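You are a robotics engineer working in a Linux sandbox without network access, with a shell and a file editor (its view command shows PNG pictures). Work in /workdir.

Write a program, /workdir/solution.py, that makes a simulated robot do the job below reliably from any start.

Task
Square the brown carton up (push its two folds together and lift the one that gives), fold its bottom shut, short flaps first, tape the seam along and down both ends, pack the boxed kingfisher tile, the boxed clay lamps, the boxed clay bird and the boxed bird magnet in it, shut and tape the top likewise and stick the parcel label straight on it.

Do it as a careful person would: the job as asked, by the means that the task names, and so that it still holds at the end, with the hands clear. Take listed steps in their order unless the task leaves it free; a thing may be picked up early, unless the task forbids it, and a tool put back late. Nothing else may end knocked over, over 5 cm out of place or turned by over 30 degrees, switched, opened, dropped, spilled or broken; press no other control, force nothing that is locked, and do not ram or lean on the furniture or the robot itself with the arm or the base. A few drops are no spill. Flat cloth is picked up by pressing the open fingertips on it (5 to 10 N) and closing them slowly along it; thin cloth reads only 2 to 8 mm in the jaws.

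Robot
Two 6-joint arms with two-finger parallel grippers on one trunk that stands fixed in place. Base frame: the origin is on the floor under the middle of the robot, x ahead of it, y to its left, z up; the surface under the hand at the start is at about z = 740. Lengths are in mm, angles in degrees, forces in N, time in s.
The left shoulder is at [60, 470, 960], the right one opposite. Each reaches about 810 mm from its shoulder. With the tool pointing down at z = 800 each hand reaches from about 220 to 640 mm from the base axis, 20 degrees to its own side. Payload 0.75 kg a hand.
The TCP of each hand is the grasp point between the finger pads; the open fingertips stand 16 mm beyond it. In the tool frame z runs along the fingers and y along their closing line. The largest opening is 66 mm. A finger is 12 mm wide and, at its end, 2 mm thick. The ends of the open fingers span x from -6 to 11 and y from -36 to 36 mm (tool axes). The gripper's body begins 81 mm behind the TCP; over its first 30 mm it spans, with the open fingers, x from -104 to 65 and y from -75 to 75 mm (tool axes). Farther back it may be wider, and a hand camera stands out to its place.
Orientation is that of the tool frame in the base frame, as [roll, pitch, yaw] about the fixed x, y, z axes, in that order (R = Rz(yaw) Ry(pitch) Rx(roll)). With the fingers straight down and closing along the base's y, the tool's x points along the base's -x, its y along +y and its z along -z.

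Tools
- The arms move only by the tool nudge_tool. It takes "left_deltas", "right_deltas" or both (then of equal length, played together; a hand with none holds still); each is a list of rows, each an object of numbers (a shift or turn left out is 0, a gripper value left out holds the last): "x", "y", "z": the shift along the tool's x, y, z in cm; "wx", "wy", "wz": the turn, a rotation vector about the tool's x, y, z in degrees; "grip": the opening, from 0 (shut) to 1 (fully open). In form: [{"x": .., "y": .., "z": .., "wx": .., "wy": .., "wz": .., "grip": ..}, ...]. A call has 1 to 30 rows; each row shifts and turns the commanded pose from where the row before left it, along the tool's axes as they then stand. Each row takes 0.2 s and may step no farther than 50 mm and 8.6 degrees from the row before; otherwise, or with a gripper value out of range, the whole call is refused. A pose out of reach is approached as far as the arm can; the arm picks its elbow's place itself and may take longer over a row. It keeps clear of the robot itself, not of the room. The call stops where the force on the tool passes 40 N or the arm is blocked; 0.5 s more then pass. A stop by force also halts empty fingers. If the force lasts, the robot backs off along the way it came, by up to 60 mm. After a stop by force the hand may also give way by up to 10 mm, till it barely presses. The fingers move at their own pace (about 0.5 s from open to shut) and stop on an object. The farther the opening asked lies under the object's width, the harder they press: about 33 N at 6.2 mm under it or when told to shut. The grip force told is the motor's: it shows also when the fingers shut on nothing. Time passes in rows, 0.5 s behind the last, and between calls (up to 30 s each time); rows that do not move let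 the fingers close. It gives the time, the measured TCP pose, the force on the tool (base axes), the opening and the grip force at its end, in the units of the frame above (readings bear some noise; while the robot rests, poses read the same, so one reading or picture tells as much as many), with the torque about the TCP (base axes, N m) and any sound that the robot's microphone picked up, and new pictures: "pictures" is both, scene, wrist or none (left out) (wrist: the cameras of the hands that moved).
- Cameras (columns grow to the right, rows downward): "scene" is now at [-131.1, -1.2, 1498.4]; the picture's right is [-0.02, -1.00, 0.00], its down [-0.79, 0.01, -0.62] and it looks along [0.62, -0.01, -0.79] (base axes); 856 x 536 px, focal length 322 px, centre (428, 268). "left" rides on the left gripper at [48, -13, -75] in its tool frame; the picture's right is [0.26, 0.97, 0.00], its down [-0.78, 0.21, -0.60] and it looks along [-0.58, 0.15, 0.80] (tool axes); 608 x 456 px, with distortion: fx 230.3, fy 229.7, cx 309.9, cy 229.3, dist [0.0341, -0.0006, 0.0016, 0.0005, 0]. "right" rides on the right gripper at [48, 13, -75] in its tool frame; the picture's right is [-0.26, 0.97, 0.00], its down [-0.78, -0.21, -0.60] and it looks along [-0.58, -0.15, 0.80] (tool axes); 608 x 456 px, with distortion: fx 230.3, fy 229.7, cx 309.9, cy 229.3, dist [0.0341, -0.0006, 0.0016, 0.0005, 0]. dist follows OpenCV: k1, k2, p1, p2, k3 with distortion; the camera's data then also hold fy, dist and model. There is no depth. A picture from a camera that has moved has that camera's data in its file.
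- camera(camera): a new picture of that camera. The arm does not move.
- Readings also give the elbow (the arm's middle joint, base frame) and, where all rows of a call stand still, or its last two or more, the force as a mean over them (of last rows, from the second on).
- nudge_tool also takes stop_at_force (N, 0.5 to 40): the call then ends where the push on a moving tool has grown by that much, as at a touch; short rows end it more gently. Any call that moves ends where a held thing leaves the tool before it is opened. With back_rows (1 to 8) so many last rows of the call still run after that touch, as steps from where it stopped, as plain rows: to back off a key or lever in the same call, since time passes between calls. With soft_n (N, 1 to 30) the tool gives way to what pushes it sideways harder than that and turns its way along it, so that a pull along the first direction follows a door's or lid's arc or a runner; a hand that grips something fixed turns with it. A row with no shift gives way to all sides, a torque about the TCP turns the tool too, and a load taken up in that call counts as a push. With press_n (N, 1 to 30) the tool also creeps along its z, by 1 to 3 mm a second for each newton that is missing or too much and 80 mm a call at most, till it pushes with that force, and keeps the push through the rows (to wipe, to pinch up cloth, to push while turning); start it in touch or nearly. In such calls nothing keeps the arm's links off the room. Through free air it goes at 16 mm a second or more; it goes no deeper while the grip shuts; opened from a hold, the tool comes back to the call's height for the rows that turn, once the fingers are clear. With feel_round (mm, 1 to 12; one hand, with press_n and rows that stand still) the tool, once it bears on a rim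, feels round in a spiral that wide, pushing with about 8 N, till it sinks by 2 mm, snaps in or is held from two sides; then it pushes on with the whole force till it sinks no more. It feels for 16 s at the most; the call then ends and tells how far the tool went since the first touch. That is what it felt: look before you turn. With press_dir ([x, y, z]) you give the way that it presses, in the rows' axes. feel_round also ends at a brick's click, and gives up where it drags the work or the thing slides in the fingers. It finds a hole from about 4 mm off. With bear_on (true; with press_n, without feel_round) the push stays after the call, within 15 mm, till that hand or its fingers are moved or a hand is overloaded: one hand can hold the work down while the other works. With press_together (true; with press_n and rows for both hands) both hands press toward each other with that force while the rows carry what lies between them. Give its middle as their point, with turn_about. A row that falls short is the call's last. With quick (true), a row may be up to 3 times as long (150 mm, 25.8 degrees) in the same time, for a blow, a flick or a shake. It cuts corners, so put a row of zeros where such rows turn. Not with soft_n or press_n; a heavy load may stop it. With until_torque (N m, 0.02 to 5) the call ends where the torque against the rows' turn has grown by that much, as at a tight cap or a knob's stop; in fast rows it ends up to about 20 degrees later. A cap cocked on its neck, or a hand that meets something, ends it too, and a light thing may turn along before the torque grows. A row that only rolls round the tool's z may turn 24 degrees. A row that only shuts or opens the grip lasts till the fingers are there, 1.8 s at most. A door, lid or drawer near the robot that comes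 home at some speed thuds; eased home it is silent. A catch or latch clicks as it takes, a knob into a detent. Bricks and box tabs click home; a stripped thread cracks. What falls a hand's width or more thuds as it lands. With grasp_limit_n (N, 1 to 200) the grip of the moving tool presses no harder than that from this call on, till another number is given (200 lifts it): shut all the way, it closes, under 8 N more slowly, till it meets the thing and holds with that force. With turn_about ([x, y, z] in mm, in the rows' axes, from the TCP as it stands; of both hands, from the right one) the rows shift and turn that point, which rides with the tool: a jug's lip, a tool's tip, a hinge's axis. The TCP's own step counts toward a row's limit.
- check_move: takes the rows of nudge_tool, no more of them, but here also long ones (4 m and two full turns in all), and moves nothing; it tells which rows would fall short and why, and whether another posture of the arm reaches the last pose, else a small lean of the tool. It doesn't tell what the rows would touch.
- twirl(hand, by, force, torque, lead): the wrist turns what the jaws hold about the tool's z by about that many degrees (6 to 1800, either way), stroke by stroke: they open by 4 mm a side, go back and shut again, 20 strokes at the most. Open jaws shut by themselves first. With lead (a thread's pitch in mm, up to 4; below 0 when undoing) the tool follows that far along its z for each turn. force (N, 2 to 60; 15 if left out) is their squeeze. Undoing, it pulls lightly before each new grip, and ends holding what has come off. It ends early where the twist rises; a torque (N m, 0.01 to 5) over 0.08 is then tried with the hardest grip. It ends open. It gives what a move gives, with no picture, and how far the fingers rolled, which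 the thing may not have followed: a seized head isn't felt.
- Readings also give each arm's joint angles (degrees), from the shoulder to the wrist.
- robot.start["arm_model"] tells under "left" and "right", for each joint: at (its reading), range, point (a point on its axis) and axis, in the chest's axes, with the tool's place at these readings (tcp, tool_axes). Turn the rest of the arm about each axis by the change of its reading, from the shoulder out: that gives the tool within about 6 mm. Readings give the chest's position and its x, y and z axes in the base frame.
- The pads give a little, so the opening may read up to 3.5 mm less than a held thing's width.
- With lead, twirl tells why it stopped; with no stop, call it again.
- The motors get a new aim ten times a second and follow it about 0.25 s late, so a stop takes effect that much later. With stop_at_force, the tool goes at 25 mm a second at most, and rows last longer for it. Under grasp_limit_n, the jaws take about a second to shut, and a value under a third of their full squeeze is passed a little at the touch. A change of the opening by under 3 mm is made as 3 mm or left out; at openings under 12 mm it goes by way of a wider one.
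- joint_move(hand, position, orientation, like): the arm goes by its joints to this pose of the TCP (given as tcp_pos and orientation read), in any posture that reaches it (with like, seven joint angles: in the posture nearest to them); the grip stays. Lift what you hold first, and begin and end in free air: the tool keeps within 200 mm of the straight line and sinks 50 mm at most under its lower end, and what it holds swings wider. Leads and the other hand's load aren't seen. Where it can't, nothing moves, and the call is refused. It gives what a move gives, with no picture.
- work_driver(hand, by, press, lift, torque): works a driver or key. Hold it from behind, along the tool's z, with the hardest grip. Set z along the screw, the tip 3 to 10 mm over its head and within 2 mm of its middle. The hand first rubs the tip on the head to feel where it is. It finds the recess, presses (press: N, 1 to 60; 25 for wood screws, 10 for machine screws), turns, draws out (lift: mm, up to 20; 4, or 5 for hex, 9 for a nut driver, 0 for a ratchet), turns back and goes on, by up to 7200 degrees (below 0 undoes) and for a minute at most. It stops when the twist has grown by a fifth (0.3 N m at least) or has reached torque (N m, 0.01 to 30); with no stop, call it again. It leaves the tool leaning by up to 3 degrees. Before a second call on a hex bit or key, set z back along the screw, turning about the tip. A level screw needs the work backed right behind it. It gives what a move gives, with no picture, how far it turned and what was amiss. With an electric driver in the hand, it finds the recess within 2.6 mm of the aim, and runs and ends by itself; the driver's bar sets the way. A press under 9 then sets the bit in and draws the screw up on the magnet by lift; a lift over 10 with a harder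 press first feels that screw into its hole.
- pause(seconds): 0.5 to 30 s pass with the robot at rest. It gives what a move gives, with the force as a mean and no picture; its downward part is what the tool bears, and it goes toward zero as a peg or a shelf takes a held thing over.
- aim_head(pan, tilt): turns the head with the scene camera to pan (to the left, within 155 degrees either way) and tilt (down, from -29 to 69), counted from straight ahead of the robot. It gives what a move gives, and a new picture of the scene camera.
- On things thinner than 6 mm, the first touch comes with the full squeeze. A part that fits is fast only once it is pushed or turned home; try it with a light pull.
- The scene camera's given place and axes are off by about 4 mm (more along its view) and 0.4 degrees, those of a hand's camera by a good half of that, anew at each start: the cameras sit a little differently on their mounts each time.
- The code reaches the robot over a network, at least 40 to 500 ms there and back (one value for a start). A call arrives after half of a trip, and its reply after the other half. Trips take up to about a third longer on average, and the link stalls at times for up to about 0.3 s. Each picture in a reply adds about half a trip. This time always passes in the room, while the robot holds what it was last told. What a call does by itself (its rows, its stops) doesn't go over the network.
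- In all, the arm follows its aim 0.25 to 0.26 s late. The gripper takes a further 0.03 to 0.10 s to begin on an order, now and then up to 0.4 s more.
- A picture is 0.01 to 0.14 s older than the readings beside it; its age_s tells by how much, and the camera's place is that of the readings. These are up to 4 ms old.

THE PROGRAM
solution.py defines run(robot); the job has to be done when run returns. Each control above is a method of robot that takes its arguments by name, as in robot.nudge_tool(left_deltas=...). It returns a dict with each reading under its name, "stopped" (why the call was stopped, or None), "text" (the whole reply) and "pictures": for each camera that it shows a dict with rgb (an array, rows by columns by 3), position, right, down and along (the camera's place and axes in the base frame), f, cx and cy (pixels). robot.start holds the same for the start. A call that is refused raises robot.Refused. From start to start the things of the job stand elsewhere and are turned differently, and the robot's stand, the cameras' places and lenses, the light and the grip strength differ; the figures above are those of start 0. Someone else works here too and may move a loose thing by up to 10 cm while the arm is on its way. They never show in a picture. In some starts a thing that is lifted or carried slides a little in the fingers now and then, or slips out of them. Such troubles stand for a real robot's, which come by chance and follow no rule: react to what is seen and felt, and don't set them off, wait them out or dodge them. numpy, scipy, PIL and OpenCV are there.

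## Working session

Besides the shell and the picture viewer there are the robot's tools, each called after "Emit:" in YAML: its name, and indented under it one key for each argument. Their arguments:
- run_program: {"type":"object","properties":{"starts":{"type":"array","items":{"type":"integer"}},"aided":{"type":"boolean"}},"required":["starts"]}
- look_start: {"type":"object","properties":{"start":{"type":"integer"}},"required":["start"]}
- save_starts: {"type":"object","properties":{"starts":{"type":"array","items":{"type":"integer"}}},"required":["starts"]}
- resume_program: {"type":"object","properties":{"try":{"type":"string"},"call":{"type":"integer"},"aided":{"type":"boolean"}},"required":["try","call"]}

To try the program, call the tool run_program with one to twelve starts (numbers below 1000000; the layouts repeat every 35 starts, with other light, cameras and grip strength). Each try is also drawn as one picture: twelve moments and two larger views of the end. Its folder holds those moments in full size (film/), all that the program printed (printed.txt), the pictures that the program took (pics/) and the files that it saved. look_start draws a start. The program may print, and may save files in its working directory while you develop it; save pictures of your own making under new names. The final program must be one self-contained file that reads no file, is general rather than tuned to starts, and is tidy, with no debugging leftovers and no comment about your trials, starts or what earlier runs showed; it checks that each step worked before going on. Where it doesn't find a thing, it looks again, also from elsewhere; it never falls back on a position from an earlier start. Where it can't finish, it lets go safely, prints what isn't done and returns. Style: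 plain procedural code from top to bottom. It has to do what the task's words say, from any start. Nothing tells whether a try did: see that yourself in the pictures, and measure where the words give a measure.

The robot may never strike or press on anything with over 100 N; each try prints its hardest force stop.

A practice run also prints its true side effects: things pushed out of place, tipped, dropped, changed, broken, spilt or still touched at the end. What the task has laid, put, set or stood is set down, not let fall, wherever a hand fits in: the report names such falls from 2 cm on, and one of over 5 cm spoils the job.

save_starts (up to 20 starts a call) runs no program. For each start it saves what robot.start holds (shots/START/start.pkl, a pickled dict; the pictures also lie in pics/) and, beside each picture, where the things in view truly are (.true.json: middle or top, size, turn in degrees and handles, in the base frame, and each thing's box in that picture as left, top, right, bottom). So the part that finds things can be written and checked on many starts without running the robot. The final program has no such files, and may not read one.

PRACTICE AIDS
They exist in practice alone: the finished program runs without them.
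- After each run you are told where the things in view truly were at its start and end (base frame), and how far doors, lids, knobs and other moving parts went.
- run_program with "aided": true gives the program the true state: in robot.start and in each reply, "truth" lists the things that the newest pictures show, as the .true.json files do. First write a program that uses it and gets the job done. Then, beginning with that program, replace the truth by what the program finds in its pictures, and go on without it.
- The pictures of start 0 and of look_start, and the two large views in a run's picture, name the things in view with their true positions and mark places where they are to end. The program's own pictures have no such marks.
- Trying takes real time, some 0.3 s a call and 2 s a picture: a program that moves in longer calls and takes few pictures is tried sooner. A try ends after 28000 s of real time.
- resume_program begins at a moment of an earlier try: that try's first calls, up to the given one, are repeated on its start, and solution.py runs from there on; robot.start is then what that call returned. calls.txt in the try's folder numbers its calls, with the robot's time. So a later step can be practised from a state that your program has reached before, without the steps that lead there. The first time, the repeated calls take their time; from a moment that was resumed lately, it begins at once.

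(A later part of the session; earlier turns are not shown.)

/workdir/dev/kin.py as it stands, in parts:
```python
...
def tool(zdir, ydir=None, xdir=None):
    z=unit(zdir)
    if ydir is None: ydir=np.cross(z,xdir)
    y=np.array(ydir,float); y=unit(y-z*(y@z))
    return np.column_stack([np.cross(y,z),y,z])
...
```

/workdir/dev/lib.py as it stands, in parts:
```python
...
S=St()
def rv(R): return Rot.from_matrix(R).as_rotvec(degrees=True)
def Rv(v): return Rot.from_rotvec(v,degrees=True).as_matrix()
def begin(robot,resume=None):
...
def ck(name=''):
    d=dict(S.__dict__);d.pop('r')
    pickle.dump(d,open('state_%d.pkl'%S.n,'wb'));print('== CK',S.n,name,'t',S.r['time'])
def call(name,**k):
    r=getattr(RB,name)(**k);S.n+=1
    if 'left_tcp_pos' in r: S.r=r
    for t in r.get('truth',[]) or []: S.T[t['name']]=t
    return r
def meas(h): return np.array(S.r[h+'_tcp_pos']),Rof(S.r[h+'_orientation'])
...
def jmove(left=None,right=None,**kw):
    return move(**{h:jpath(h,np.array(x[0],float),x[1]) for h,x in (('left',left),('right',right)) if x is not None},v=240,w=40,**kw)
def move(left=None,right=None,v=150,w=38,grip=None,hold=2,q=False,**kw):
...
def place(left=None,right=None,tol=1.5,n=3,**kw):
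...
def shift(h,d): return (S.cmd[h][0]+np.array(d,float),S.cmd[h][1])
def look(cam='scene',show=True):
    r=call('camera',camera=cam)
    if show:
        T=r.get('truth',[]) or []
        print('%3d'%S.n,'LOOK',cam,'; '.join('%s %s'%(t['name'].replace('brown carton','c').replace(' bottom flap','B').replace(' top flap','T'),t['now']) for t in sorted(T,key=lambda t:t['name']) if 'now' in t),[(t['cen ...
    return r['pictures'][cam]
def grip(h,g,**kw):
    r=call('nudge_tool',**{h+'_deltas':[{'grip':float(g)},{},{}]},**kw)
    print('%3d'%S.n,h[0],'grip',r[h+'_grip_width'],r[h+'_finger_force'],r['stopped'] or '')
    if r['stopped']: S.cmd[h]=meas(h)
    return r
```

View /workdir/tmp/a.png

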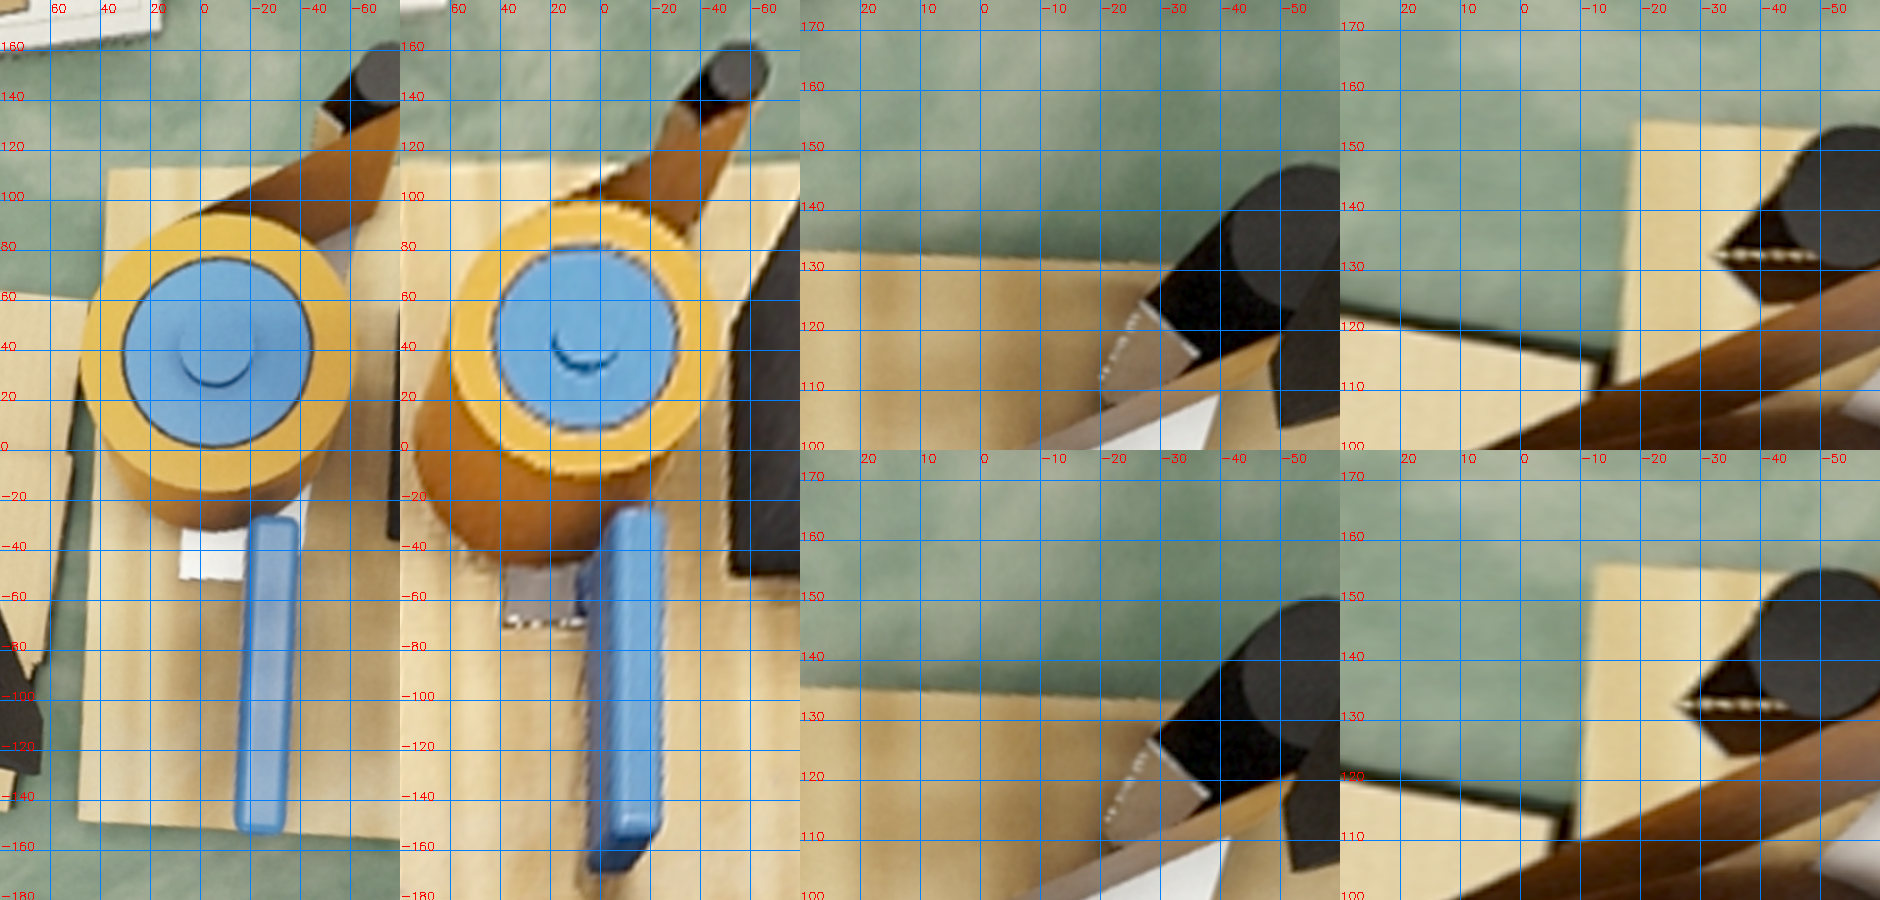

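```bash
cd /workdir; sed -i "s#d+'/pics/\*'+pat+'\*.png'#d+'/pics/*'+pat+'.png'#" dev/sheet.py; python3 dev/sheet.py 008 'right' 4 0.6; cp tmp/a.png tmp/b.png; python3 - <<'EOF'
import cv2,glob,numpy as np
a=cv2.imread('/workdir/tmp/a.png');w=a.shape[1]//4
fs=sorted(glob.glob('/workdir/runs/008*/pics/*scene.png'))[2:]
b=np.hstack([cv2.resize(cv2.imread(f)[120:420,280:680],(w,274)) for f in fs])
cv2.imwrite('/workdir/tmp/a.png',np.vstack([a,b]))
EOF
```

```text
/workdir/runs/008_start1 7
```

View /workdir/tmp/a.png

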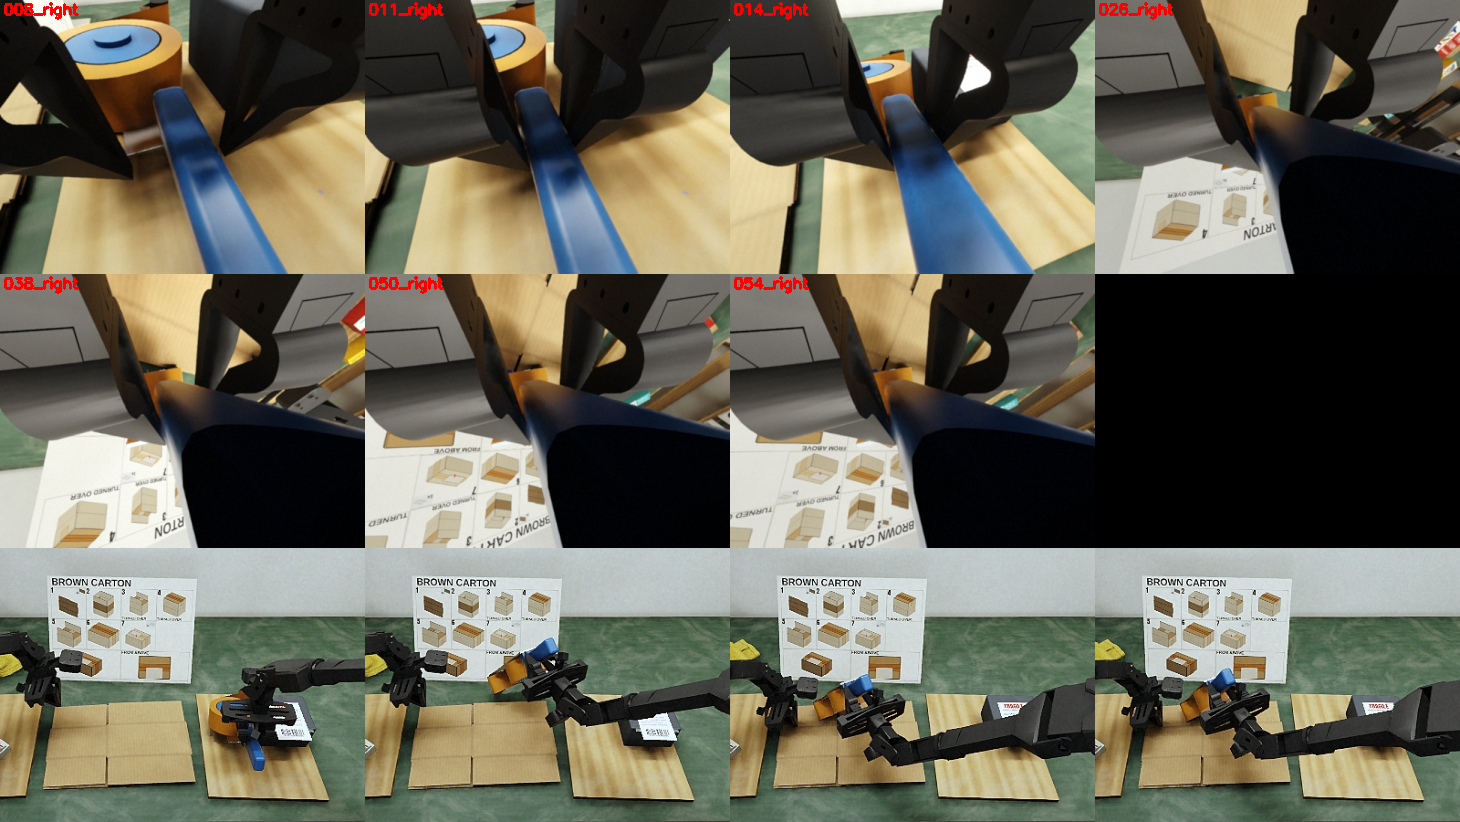

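```bash
cd /workdir; cat > solution.py <<'EOF'
import sys; sys.path.insert(0,'/workdir/dev')
from lib import *
def run(robot):
    begin(robot)
    call('aim_head',pan=-10,tilt=45)
    G=np.array([427,-245,0.]);RG=Rz(-2)
    first=True
    for u,z,tl in [(-38,775,0),(-38,770,0),(-38,790,0),(-38,782,0),(-42,775,25),(-42,788,30),(-34,780,15)]:
        g=G+RG@[u,-17,z];R=RG@Ry(-tl)@tool(-Z,Y)
        if first: jmove(right=(g+Z*100,R),q=True);first=False
        place(right=(g+Z*45,R),q=True,n=1)
        place(right=(g,R),v=60,q=True)
        call('nudge_tool',right_deltas=[{'grip':0},{},{}])
        p=S.cmd['right']
        move(right=shift('right',Z*55),v=40,q=True)
        call('camera',camera='scene');a=S.T['blue tape gun']['tilt']
        r=call('pause',seconds=3)
        call('camera',camera='scene');t=S.T['blue tape gun']
        print(u,z,tl,'w',r['right_grip_width'],r['right_finger_force'],'F',r['right_contact_force'],r['right_moment'],'tilt',a,t['tilt'],t['foot_top_z'],t['yaw'])
        move(right=p,v=40,q=True)
        call('nudge_tool',right_deltas=[{'grip':1},{},{}])
        move(right=shift('right',Z*60),q=True)
        call('camera',camera='scene');t=S.T['blue tape gun']
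        G=np.array(t['centre'][:2]+[0]);RG=Rz(t['yaw'])
EOF
```

```text
(no output)
```

Emit:
run_program:
  starts: [1]
  aided: true

```text
start 1: the program ran to its end; ended at 157 s after 103 calls; force stops 0; side effects: none; picture: runs/009_start1/film.png
truly, at the start (base frame, mm): brown carton middle [426.0, 110.0, 742.0], turned -88.0 degrees; boxed kingfisher tile middle [507.0, 516.0, 765.0], turned 157.0 degrees; brown carton inside top [382.0, 109.0, 818.0], turned -88.0 degrees; boxed clay lamps middle [310.0, 370.0, 767.0], turned 96.0 degrees; boxed clay bird middle [347.0, 485.0, 770.0], turned -3.0 degrees; boxed bird magnet middle [396.0, 339.0, 763.0], turned 55.0 degrees; parcel label middle [429.0, -378.0, 827.0], turned -92.0 degrees; brown carton back bottom flap middle [343.0, -43.0, 751.0], turned to 0.0 degrees (shut 90.0, open 0.0); brown carton back wall middle [432.0, -40.0, 751.0], turned to 178.0 degrees (shut 90.0, open 0.0); brown carton front bottom flap middle [338.0, 107.0, 742.0], turned to 0.0 degrees (shut 90.0, open 0.0); brown carton left bottom flap middle [340.0, 137.0, 748.0], turned to 0.0 degrees (shut 90.0, open 0.0); brown carton left wall middle [425.0, 140.0, 748.0], turned to 2.0 degrees (shut 90.0, open 0.0); brown carton back top flap middle [521.0, -36.0, 751.0], turned to 0.0 degrees (shut 90.0, open 0.0); brown carton front top flap middle [515.0, 114.0, 742.0], turned to 0.0 degrees (shut 90.0, open 0.0); brown carton left top flap middle [510.0, 144.0, 748.0], turned to 0.0 degrees (shut 90.0, open 0.0); order ware board middle [430.0, 384.0, 746.0], turned -88.0 degrees
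truly, at the end (base frame, mm): brown carton middle [426.0, 110.0, 742.0], turned -88.0 degrees; boxed kingfisher tile middle [507.0, 516.0, 765.0], turned 157.0 degrees; brown carton inside top [382.0, 109.0, 818.0], turned -88.0 degrees; boxed clay lamps middle [310.0, 370.0, 767.0], turned 96.0 degrees; boxed clay bird middle [347.0, 485.0, 770.0], turned -3.0 degrees; boxed bird magnet middle [396.0, 339.0, 763.0], turned 55.0 degrees; parcel label middle [425.0, -387.0, 827.0], turned -88.0 degrees; blue tape gun middle [436.0, -242.0, 781.0], turned -21.0 degrees; packing ware board middle [426.0, -313.0, 746.0], turned -92.0 degrees; label feeder middle [451.0, -386.0, 789.0], turned -88.0 degrees; brown carton right wall middle [433.0, -70.0, 744.0], turned to 2.0 degrees (shut 90.0, open 0.0); brown carton back bottom flap middle [343.0, -43.0, 751.0], turned to 0.0 degrees (shut 90.0, open 0.0); brown carton back wall middle [432.0, -40.0, 751.0], turned to 178.0 degrees (shut 90.0, open 0.0); brown carton right top flap middle [518.0, -66.0, 744.0], turned to -0.0 degrees (shut 90.0, open 0.0); brown carton back top flap middle [521.0, -36.0, 751.0], turned to 0.0 degrees (shut 90.0, open 0.0); order ware board middle [430.0, 384.0, 746.0], turned -88.0 degrees
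truly, parts that move: brown carton back bottom flap turns from 90 (shut) to 0 (open) degrees: 0 at the start, 0 to 0 on the way, 0 at the end; brown carton back wall turns from 90 (shut) to 0 (open) degrees: 178 at the start, 178 to 178 on the way, 178 at the end; brown carton front bottom flap turns from 90 (shut) to 0 (open) degrees: 0 at the start, 0 to 0 on the way, 0 at the end; brown carton left bottom flap turns from 90 (shut) to 0 (open) degrees: 0 at the start, 0 to 0 on the way, 0 at the end; brown carton left wall turns from 90 (shut) to 0 (open) degrees: 2 at the start, 2 to 2 on the way, 2 at the end; brown carton back top flap turns from 90 (shut) to 0 (open) degrees: 0 at the start, 0 to 0 on the way, 0 at the end; brown carton front top flap turns from 90 (shut) to 0 (open) degrees: 0 at the start, 0 to 0 on the way, 0 at the end; brown carton left top flap turns from 90 (shut) to 0 (open) degrees: 0 at the start, 0 to 0 on the way, 0 at the end
-38 775 0 w 22.0 33.1 F [0.5, -0.1, -6.5] [-0.03, 0.21, -0.01] tilt 3 3 [773.0, 848.0] -4.0
-38 770 0 w 22.0 32.8 F [1.6, 1.0, -6.8] [0.0, 0.19, 0.0] tilt 3 3 [775.0, 847.0] -7.0
-38 790 0 w 21.8 32.9 F [0.1, 1.0, -7.7] [0.1, 0.15, 0.06] tilt 11 11 [748.0, 868.0] -14.0
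-38 782 0 w 21.8 33.5 F [2.0, 2.1, -7.6] [0.12, 0.07, 0.28] tilt 11 12 [750.0, 870.0] -16.0
-42 775 25 w 21.8 32.8 F [2.5, 1.8, -6.9] [0.12, 0.13, 0.32] tilt 13 13 [750.0, 876.0] -16.0
-42 788 30 w 22.0 33.6 F [2.8, 2.0, -7.8] [0.25, 0.12, 0.44] tilt 12 12 [750.0, 872.0] -17.0
-34 780 15 w 22.4 32.4 F [4.2, 2.6, -7.0] [0.16, 0.03, 0.48] tilt 11 12 [750.0, 873.0] -17.0
```

```bash
cd /workdir
cat > solution.py <<'EOF'
import sys; sys.path.insert(0,'/workdir/dev')
from lib import *
def gun():
    call('camera',camera='scene');t=S.T['blue tape gun'];print(S.n,'GUN',t['centre'],t['yaw'],t['tilt'],t['handles'],t['foot_top_z'],[x for n,x in S.T.items() if 'tape' in n and 'gun' not in n])
def run(robot):
    begin(robot)
    call('aim_head',pan=0,tilt=45)
    G=np.array([427,-245,772.]);RG=Rz(-2)
    g=G+RG@[-39,-17,0];R=tool(-Z,Rz(2.5)@RG[:,1])
    jmove(right=(g+Z*100,R),left=([430,160,850],tool([0,-.8,-1],X)),grip={'left':0},q=True)
    place(right=(g+Z*50,R),n=1,q=True)
    place(right=(g,R),v=60)
    grip('right',0)
    move(right=shift('right',Z*60),v=40,q=True)
    move(right=shift('right',Z*120),v=80,q=True)
    tip=np.array([-180.5,-33.5,-9])
    t=Rz(30)@X;d=Rz(120)@X
    Rg=Rv(-t*15)@tool(t,xdir=Z)
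    P0=np.array([450,-90,764.])
    jmove(right=(P0+Z*70-Rg@tip,Rg))
    place(right=(P0+Z*30-Rg@tip,Rg),left=([430,160,785],tool([0,-.8,-1],X)),n=1)
    gun();look('right',False)
    move(left=shift('left',-Z*40),v=25,stop_at_force=6,q=True)
    move(left=shift('left',-Z*15),v=25)
    move(right=shift('right',-Z*60),v=25,stop_at_force=5)
    ck('touch')
    move(right=shift('right',-Z*12),v=25)
    look('left',False)
    for i in range(5):
        r=move(right=shift('right',d*24),v=40);print(r['right_moment'],rv(meas('right')[1]@Rg.T))
    look('right',False);look('left',False);gun()
    ck('rolled')
    for i in range(2):
        move(right=shift('right',Z*35),v=40)
        look('left',False)
    look('right',False);gun()
EOF
```

```text
(no output)
```

Emit:
run_program:
  starts: [1]
  aided: true

```text
start 1: the program ran to its end; ended at 54 s after 36 calls; force stops 0; side effects: sh gun is still touched; sh carton left is still touched; picture: runs/010_start1/film.png
truly, at the start (base frame, mm): brown carton middle [426.0, 110.0, 742.0], turned -88.0 degrees; boxed kingfisher tile middle [507.0, 516.0, 765.0], turned 157.0 degrees; brown carton inside top [382.0, 109.0, 818.0], turned -88.0 degrees; boxed clay lamps middle [310.0, 370.0, 767.0], turned 96.0 degrees; boxed clay bird middle [347.0, 485.0, 770.0], turned -3.0 degrees; boxed bird magnet middle [396.0, 339.0, 763.0], turned 55.0 degrees; parcel label middle [429.0, -378.0, 827.0], turned -92.0 degrees; brown carton back bottom flap middle [343.0, -43.0, 751.0], turned to 0.0 degrees (shut 90.0, open 0.0); brown carton back wall middle [432.0, -40.0, 751.0], turned to 178.0 degrees (shut 90.0, open 0.0); brown carton front bottom flap middle [338.0, 107.0, 742.0], turned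 to 0.0 degrees (shut 90.0, open 0.0); brown carton left bottom flap middle [340.0, 137.0, 748.0], turned to 0.0 degrees (shut 90.0, open 0.0); brown carton left wall middle [425.0, 140.0, 748.0], turned to 2.0 degrees (shut 90.0, open 0.0); brown carton back top flap middle [521.0, -36.0, 751.0], turned to 0.0 degrees (shut 90.0, open 0.0); brown carton front top flap middle [515.0, 114.0, 742.0], turned to 0.0 degrees (shut 90.0, open 0.0); brown carton left top flap middle [510.0, 144.0, 748.0], turned to 0.0 degrees (shut 90.0, open 0.0); order ware board middle [430.0, 384.0, 746.0], turned -88.0 degrees
truly, at the end (base frame, mm): brown carton middle [428.0, 109.0, 742.0], turned -88.0 degrees; boxed kingfisher tile middle [507.0, 516.0, 765.0], turned 157.0 degrees; brown carton inside top [384.0, 107.0, 818.0], turned -88.0 degrees; boxed clay lamps middle [310.0, 370.0, 767.0], turned 96.0 degrees; boxed clay bird middle [347.0, 485.0, 770.0], turned -3.0 degrees; boxed bird magnet middle [396.0, 339.0, 763.0], turned 55.0 degrees; parcel label middle [429.0, -378.0, 827.0], turned -92.0 degrees; brown carton left wall middle [427.0, 139.0, 748.0], turned to 2.0 degrees (shut 90.0, open 0.0); blue tape gun middle [393.0, 1.0, 942.0], turned -71.0 degrees; brown carton left top flap middle [512.0, 142.0, 748.0], turned to 0.0 degrees (shut 90.0, open 0.0); brown carton left bottom flap middle [342.0, 136.0, 748.0], turned to 0.0 degrees (shut 90.0, open 0.0); brown carton front top flap middle [517.0, 112.0, 742.0], turned to 0.0 degrees (shut 90.0, open 0.0); brown carton front bottom flap middle [339.0, 106.0, 742.0], turned to 0.0 degrees (shut 90.0, open 0.0); brown carton back wall middle [433.0, -41.0, 751.0], turned to 178.0 degrees (shut 90.0, open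 0.0); brown carton back top flap middle [522.0, -38.0, 751.0], turned to 0.0 degrees (shut 90.0, open 0.0); order ware board middle [430.0, 384.0, 746.0], turned -88.0 degrees
truly, parts that move: brown carton back bottom flap turns from 90 (shut) to 0 (open) degrees: 0 at the start, 0 to 0.1 on the way, 0.1 at the end; brown carton back wall turns from 90 (shut) to 0 (open) degrees: 178 at the start, 178 to 178 on the way, 178 at the end; brown carton front bottom flap turns from 90 (shut) to 0 (open) degrees: 0 at the start, 0 to 0 on the way, 0 at the end; brown carton left bottom flap turns from 90 (shut) to 0 (open) degrees: 0 at the start, 0 to 0 on the way, 0 at the end; brown carton left wall turns from 90 (shut) to 0 (open) degrees: 2 at the start, 2 to 2 on the way, 2 at the end; brown carton back top flap turns from 90 (shut) to 0 (open) degrees: 0 at the start, 0 to 0 on the way, 0 at the end; brown carton front top flap turns from 90 (shut) to 0 (open) degrees: 0 at the start, 0 to 0 on the way, 0 at the end; brown carton left top flap turns from 90 (shut) to 0 (open) degrees: 0 at the start, 0 to 0 on the way, 0 at the end
  8 r placed [ 387.7 -259.   773.3] off [0.3 1.6 1.3] err [ 3.6 12.4 12. ] F [1.3 8.8 6.6] 
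  9 r grip 21.6 32.9 
 13 r at [ 449.8  -75.6 1022. ] err [-0.8 -2.5  5. ] F [ 0.2 -0.1 -3. ] g 21.8 
 15 l placed [431.1 160.  785.7] off [1.1 0.  0.7] err [ 3.7 -0.2  3.2] F [ 2.1 -1.5  0.9] 
 15 r placed [450.4 -73.4 978.1] off [-0.2 -0.3  1.1] err [-0.9 -0.5  4.4] F [ 0.8 -0.7 -1.4] 
16 GUN [455.0, -103.0, 938.0] -60.0 90 [[436.0, -71.0, 1025.0]] [774.0, 1101.0] []
 19 l at [429.5 159.4 767. ] err [ 1.2 -0.9 14.9] F [-7.9  5.  15.1] g 0.0 
 20 r at [451.1 -74.1 953.6] err [0. 0. 0.] F [-0.4  0.2  3.7] g 21.8 the force on the tool changed by as much as was asked; the commanded pose now lies on the row's line, as far along as the tool got
== CK 20 touch t 38.0
 21 r at [450.2 -73.2 953.5] err [-0.9  0.9 11.9] F [-1.3 -1.6  5.3] g 21.8 
 23 r at [439.8 -55.1 953.7] err [ 0.7 -1.8 12.1] F [-1.1 -4.1  5.9] g 21.8 
[0.0, -0.14, -0.02] [ 0.9 -1.1  0.1]
 24 r at [427.9 -34.3 954. ] err [ 0.8 -1.8 12.4] F [-0.5 -4.7  5.5] g 21.8 
[-0.02, -0.12, 0.0] [ 1.  -1.1 -0. ]
 25 r at [416.7 -13.2 954.2] err [ 1.6 -1.5 12.6] F [-1.9 -5.1  5.1] g 21.8 
[-0.05, -0.16, -0.02] [ 1.  -1.1 -0. ]
 26 r at [404.5   7.4 954.2] err [ 1.4 -1.6 12.6] F [-0.3 -5.4  5.3] g 21.8 
[-0.04, -0.14, 0.02] [ 0.9 -1.1 -0. ]
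 27 r at [392.8  28.5 954.2] err [ 1.7 -1.3 12.6] F [-1.6 -6.   5. ] g 21.8 
[-0.11, -0.07, -0.03] [ 1.  -1.1  0.1]
30 GUN [397.0, -1.0, 914.0] -60.0 90 [[379.0, 32.0, 1001.0]] [750.0, 1077.0] []
== CK 30 rolled t 48.3
 31 r at [390.7  30.9 954.1] err [ -0.4   1.1 -22.5] F [ 2.3  5.4 -6.7] g 21.8 
 33 r at [389.6  30.9 980.5] err [ -1.5   1.1 -31.1] F [ 0.5  0.4 -7.9] g 21.8 
36 GUN [393.0, 1.0, 942.0] -71.0 87 [[377.0, 37.0, 1028.0]] [776.0, 1107.0] []
```

```bash
cd /workdir; cut -c1-200 runs/010*/printed.txt | head -8; python3 dev/sheet.py 010 't' 4 0.65; python3 - <<'EOF'
import cv2,glob,numpy as np
a=cv2.imread('/workdir/tmp/a.png');h=a.shape[0]//2;w=a.shape[1]//4
f=sorted(glob.glob('/workdir/runs/010*/pics/*scene.png'))[-1]
a[h:,3*w:]=cv2.resize(cv2.imread(f)[170:395,280:580],(w,h))
cv2.imwrite('/workdir/tmp/a.png',a)
EOF
```

```text
  8 r placed [ 387.7 -259.   773.3] off [0.3 1.6 1.3] err [ 3.6 12.4 12. ] F [1.3 8.8 6.6] 
  9 r grip 21.6 32.9 
 13 r at [ 449.8  -75.6 1022. ] err [-0.8 -2.5  5. ] F [ 0.2 -0.1 -3. ] g 21.8 
 15 l placed [431.1 160.  785.7] off [1.1 0.  0.7] err [ 3.7 -0.2  3.2] F [ 2.1 -1.5  0.9] 
 15 r placed [450.4 -73.4 978.1] off [-0.2 -0.3  1.1] err [-0.9 -0.5  4.4] F [ 0.8 -0.7 -1.4] 
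16 GUN [455.0, -103.0, 938.0] -60.0 90 [[436.0, -71.0, 1025.0]] [774.0, 1101.0] []
 19 l at [429.5 159.4 767. ] err [ 1.2 -0.9 14.9] F [-7.9  5.  15.1] g 0.0 
 20 r at [451.1 -74.1 953.6] err [0. 0. 0.] F [-0.4  0.2  3.7] g 21.8 the force on the tool changed by as much as was asked; the commanded pose now lies on the row's line, as far along as the tool got
/workdir/runs/010_start1 7
```

View /workdir/tmp/a.png

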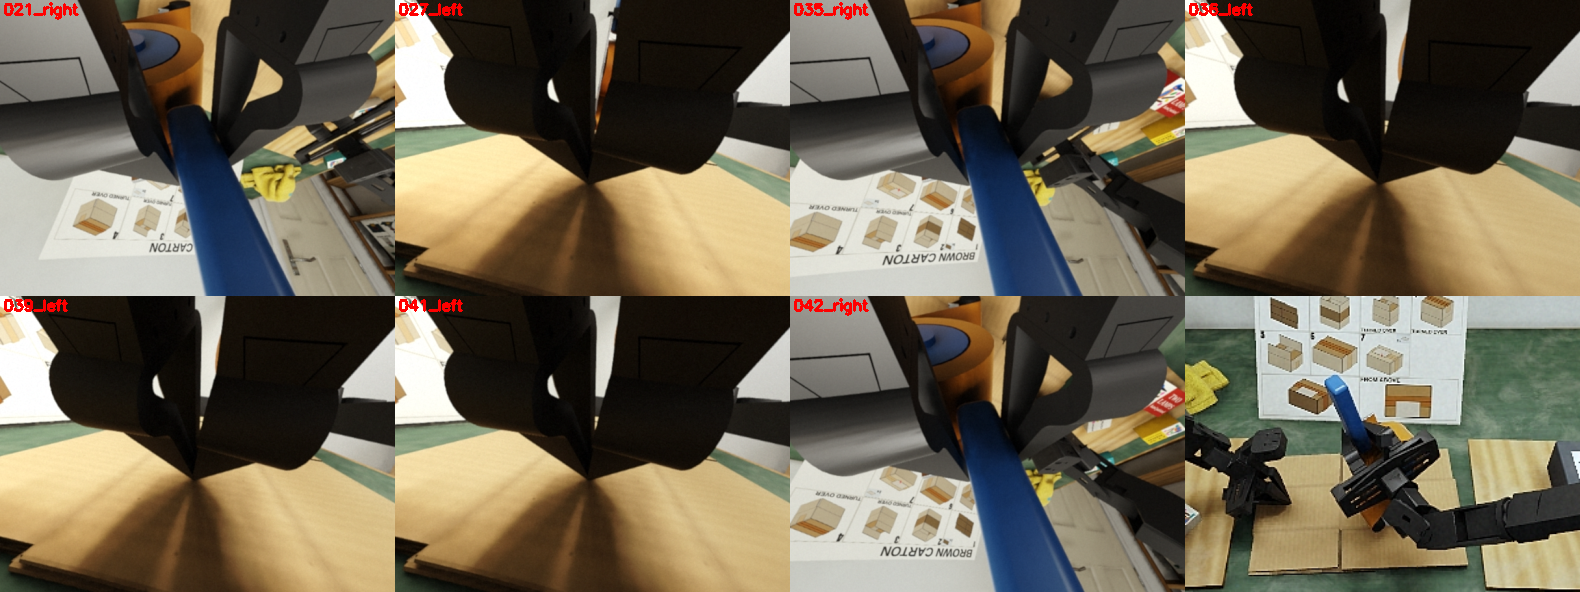

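```bash
cd /workdir; cat > solution.py <<'EOF'
import sys; sys.path.insert(0,'/workdir/dev')
from lib import *
def gun():
    call('camera',camera='scene');t=S.T['blue tape gun'];print(S.n,'GUN',t['centre'],t['yaw'],t['tilt'],t['handles'],t['foot_top_z'],[x for n,x in S.T.items() if 'tape' in n and 'gun' not in n])
def run(robot):
    begin(robot,('010_start1',30))
    t=Rz(30)@X;d=Rz(120)@X
    move(left=shift('left',Z*30),q=True,grip={'left':1})
    jmove(left=([500,70,800],tool([-.1,-.55,-1],X+.3*Y)),q=True)
    place(left=([500,70,770],tool([-.1,-.55,-1],X+.3*Y)),q=True,n=1)
    move(left=shift('left',-Z*15),v=25)
    look('left',False)
    for i in range(3):
        r=move(right=shift('right',Z*25),v=40);print(r['right_moment'])
        look('left',False)
    gun()
    ck('up')
    tip=np.array([-180.5,-33.5,-9])
    for i in range(4):
        p,R=S.cmd['right'];P=p+R@tip;R=Rv(t*18)@R
        r=move(right=(P-R@tip,R),v=60);print(r['right_moment'],r['text'].count('sound'))
        look('left',False)
    gun()
    r=move(right=shift('right',Z*60),v=60)
    look('left',False)
EOF
```

```text
(no output)
```

Emit:
resume_program:
  try: "runs/010_start1"
  call: 30
  aided: true

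```text
start 1: the program ran to its end; ended at 75 s after 24 calls; force stops 0; side effects: sh gun is still touched; sh carton left top is still touched; picture: runs/011_start1/film.png
truly, at the start (base frame, mm): brown carton middle [426.0, 110.0, 742.0], turned -88.0 degrees; boxed kingfisher tile middle [507.0, 516.0, 765.0], turned 157.0 degrees; brown carton inside top [382.0, 109.0, 818.0], turned -88.0 degrees; boxed clay lamps middle [310.0, 370.0, 767.0], turned 96.0 degrees; boxed clay bird middle [347.0, 485.0, 770.0], turned -3.0 degrees; boxed bird magnet middle [396.0, 339.0, 763.0], turned 55.0 degrees; parcel label middle [429.0, -378.0, 827.0], turned -92.0 degrees; brown carton back bottom flap middle [343.0, -43.0, 751.0], turned to 0.0 degrees (shut 90.0, open 0.0); brown carton back wall middle [432.0, -40.0, 751.0], turned to 178.0 degrees (shut 90.0, open 0.0); brown carton front bottom flap middle [338.0, 107.0, 742.0], turned to 0.0 degrees (shut 90.0, open 0.0); brown carton left bottom flap middle [340.0, 137.0, 748.0], turned to 0.0 degrees (shut 90.0, open 0.0); brown carton left wall middle [425.0, 140.0, 748.0], turned to 2.0 degrees (shut 90.0, open 0.0); brown carton back top flap middle [521.0, -36.0, 751.0], turned to 0.0 degrees (shut 90.0, open 0.0); brown carton front top flap middle [515.0, 114.0, 742.0], turned to 0.0 degrees (shut 90.0, open 0.0); brown carton left top flap middle [510.0, 144.0, 748.0], turned to 0.0 degrees (shut 90.0, open 0.0); order ware board middle [430.0, 384.0, 746.0], turned -88.0 degrees
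truly, at the end (base frame, mm): boxed kingfisher tile middle [507.0, 516.0, 765.0], turned 157.0 degrees; brown carton inside top [387.0, 106.0, 819.0], turned -89.0 degrees; boxed clay lamps middle [310.0, 370.0, 767.0], turned 96.0 degrees; boxed clay bird middle [347.0, 485.0, 770.0], turned -3.0 degrees; boxed bird magnet middle [396.0, 339.0, 763.0], turned 55.0 degrees; parcel label middle [429.0, -378.0, 827.0], turned -92.0 degrees; brown carton front top flap middle [520.0, 108.0, 742.0], turned to -0.0 degrees (shut 90.0, open 0.0); blue tape gun middle [460.0, -111.0, 904.0], turned 121.0 degrees; brown carton left top flap middle [516.0, 139.0, 748.0], turned to 0.5 degrees (shut 90.0, open 0.0); brown carton back top flap middle [523.0, -41.0, 751.0], turned to 0.0 degrees (shut 90.0, open 0.0); brown carton left wall middle [431.0, 137.0, 748.0], turned to 2.0 degrees (shut 90.0, open 0.0); brown carton back wall middle [434.0, -43.0, 751.0], turned to 178.0 degrees (shut 90.0, open 0.0); brown carton right top flap middle [520.0, -72.0, 744.0], turned to -0.0 degrees (shut 90.0, open 0.0); brown carton front bottom flap middle [343.0, 105.0, 742.0], turned to 0.0 degrees (shut 90.0, open 0.0); brown carton left bottom flap middle [346.0, 136.0, 748.0], turned to 0.0 degrees (shut 90.0, open 0.0); brown carton back bottom flap middle [345.0, -45.0, 751.0], turned to 0.1 degrees (shut 90.0, open 0.0)
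truly, parts that move: brown carton back bottom flap turns from 90 (shut) to 0 (open) degrees: 0 at the start, 0 to 0.1 on the way, 0.1 at the end; brown carton back wall turns from 90 (shut) to 0 (open) degrees: 178 at the start, 178 to 178 on the way, 178 at the end; brown carton front bottom flap turns from 90 (shut) to 0 (open) degrees: 0 at the start, 0 to 0 on the way, 0 at the end; brown carton left bottom flap turns from 90 (shut) to 0 (open) degrees: 0 at the start, 0 to 0 on the way, 0 at the end; brown carton left wall turns from 90 (shut) to 0 (open) degrees: 2 at the start, 2 to 2 on the way, 2 at the end; brown carton back top flap turns from 90 (shut) to 0 (open) degrees: 0 at the start, 0 to 0 on the way, 0 at the end; brown carton front top flap turns from 90 (shut) to 0 (open) degrees: 0 at the start, 0 to 0 on the way, -0 at the end; brown carton left top flap turns from 90 (shut) to 0 (open) degrees: 0 at the start, 0 to 0.5 on the way, 0.5 at the end
 35 l at [505.4  64.8 773.5] err [ 6.3 -4.6 38.6] F [-11.3   9.   16.7] g 64.7 
 37 r at [391.6  30.7 954.1] err [  0.5   0.9 -12.5] F [ 1.3  3.2 -2.9] g 21.8 
[0.19, -0.16, -0.03]
 39 r at [390.5  30.4 964.3] err [ -0.6   0.6 -27.3] F [ 0.6  2.6 -9. ] g 21.8 
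[0.2, -0.09, -0.05]
 41 r at [389.4  31.4 986.2] err [ -1.7   1.6 -30.4] F [ 0.  -0.5 -7.4] g 21.8 
[0.19, -0.07, -0.07]
43 GUN [392.0, 1.0, 947.0] -72.0 87 [[376.0, 38.0, 1034.0]] [782.0, 1113.0] []
== CK 43 up t 62.8
 44 r at [418.2 -14.9 989.3] err [ -1.5   4.8 -22.1] F [ 1.9  5.2 -7.9] g 21.8 
[0.17, -0.08, -0.08] 0
 46 r at [444.2 -61.2 966.7] err [ -1.9   4.3 -22. ] F [ 2.6  4.3 -7.1] g 21.8 
[-0.08, 0.04, 0.02] 0
 48 r at [466.3 -99.5 953.5] err [-1.4  3.4  2.7] F [ 0.2  0.8 -1.6] g 21.8 
[-0.19, 0.08, -0.01] 0
 50 r at [ 481.4 -123.8  904.7] err [-1.   4.6  3.2] F [-0.4  1.5 -2.2] g 21.8 
[-0.21, 0.01, -0.03] 0
52 GUN [460.0, -110.0, 865.0] 120.0 89 [[495.0, -171.0, 929.0]] [731.0, 999.0] []
 53 r at [ 482.6 -125.   942.3] err [  0.2   3.4 -19.2] F [ 2.8  2.1 -8.3] g 21.8
```

```bash
cd /workdir; FROM=37 python3 dev/sheet.py 011 'left' 4 0.65
```

```text
/workdir/runs/011_start1 9
```

View /workdir/tmp/a.png

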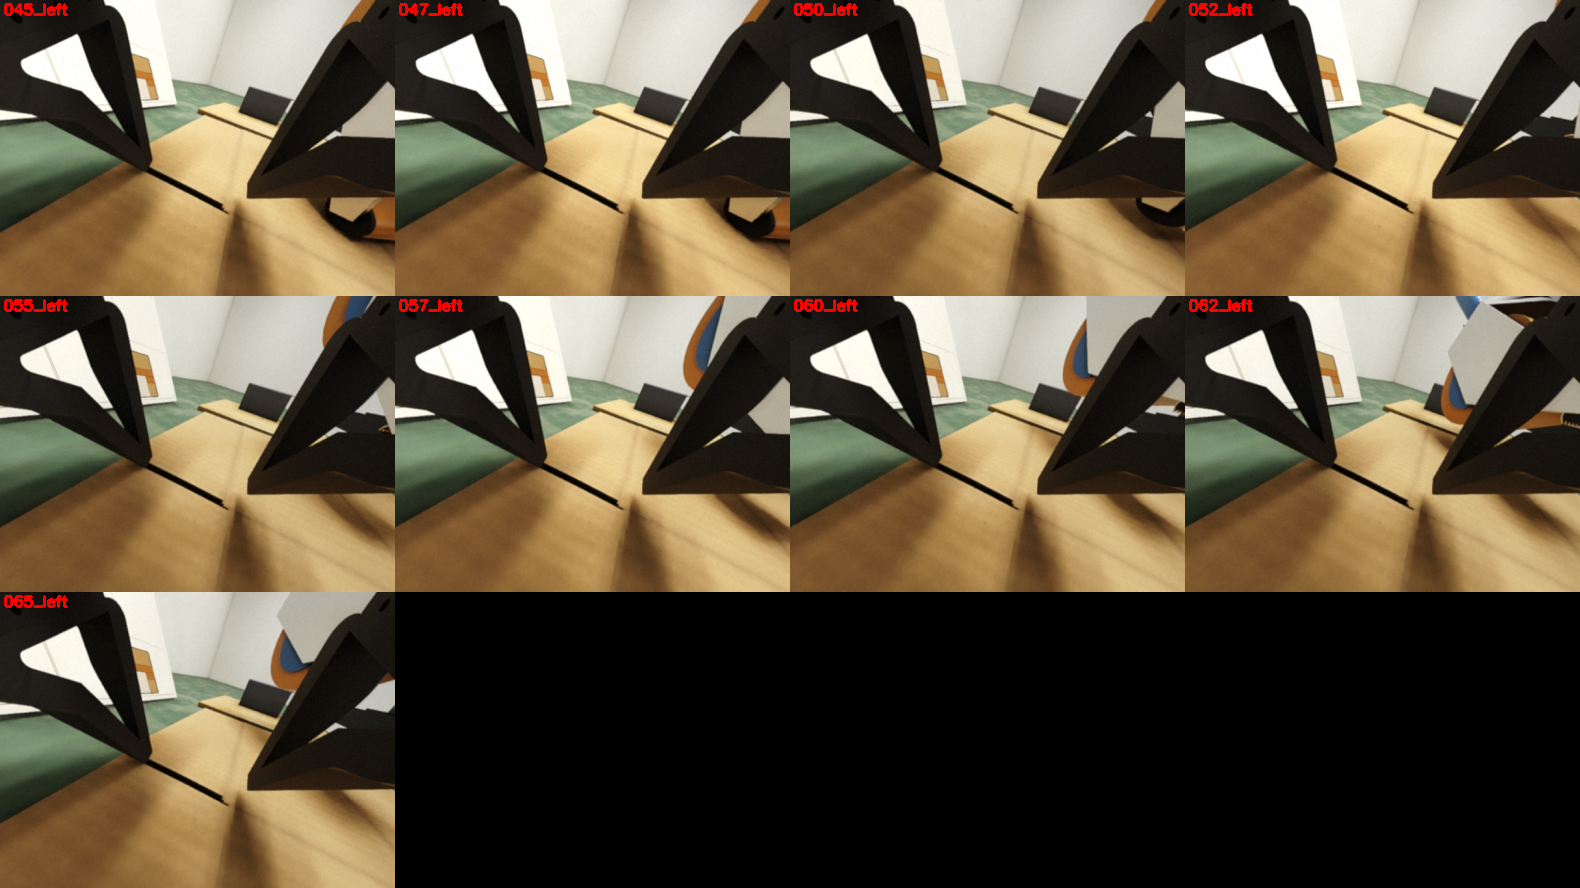

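```bash
cd /workdir; python3 - <<'EOF'
import cv2,glob,numpy as np
d='runs/011_start1/pics/'
g=lambda im:(255*(im/255.)**0.6).astype('uint8')
a=[g(cv2.resize(cv2.imread(d+n+'_left.png')[::-1,::-1][270:400,478:608],(420,420),interpolation=cv2.INTER_CUBIC)) for n in ('045',)]
fs=sorted(glob.glob(d+'*scene.png'))
a+=[cv2.resize(cv2.imread(f)[250:390,360:500],(420,420),interpolation=cv2.INTER_CUBIC) for f in fs[-2:]]
cv2.imwrite('tmp/a.png',np.hstack(a))
EOF
```

```text
(no output)
```

View /workdir/tmp/a.png

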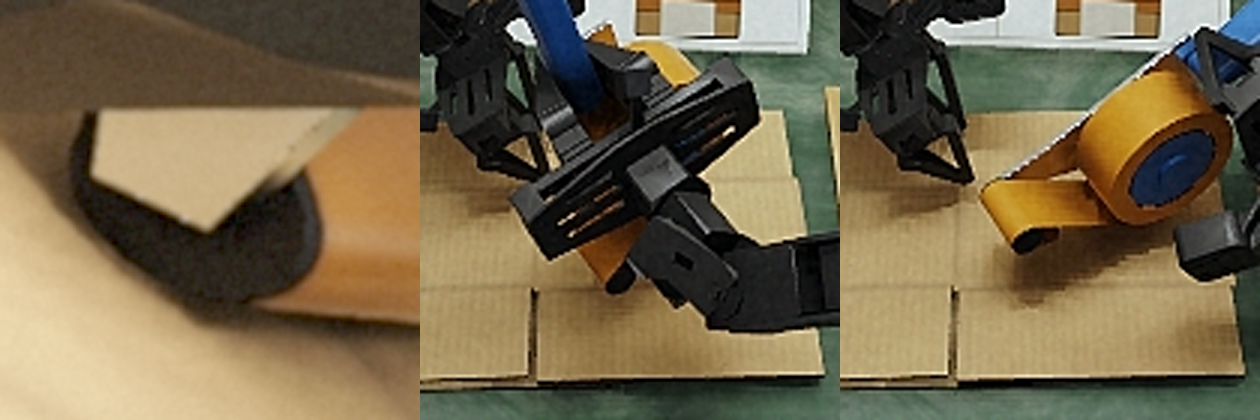

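```bash
cd /workdir; cat > solution.py <<'EOF'
import sys; sys.path.insert(0,'/workdir/dev')
from lib import *
def run(robot):
    begin(robot,('010_start1',30))
    t=Rz(30)@X;d=Rz(120)@X
    tip=np.array([-180.5,-33.5,-9])
    move(left=shift('left',Z*30),right=shift('right',Z*70),q=True,grip={'left':1})
    RL=tool([-.1,-.5,-1],X-.45*Y)
    jmove(left=([490,110,800],RL),q=True)
    place(left=([490,110,778],RL),q=True,n=1)
    move(left=shift('left',-Z*22),v=25)
    ck('hold')
    for lean,dz,P0 in ((15,25,[440,-100,764.]),(50,20,[440,-100,764.]),(-36,20,[440,-90,764.])):
        Rg=Rv(-t*lean)@tool(t,xdir=Z);P0=np.array(P0)
        move(right=(P0+Z*25-Rg@tip,Rg),q=True)
        move(right=shift('right',-Z*60),v=25,stop_at_force=5,q=True)
        move(right=shift('right',-Z*dz),v=25,hold=5)
        r=move(right=shift('right',d*40),v=30);print(r['right_moment'])
        look('left',False)
        r=move(right=shift('right',Z*(dz+55)),v=60)
        look('left',False)
EOF
```

```text
(no output)
```

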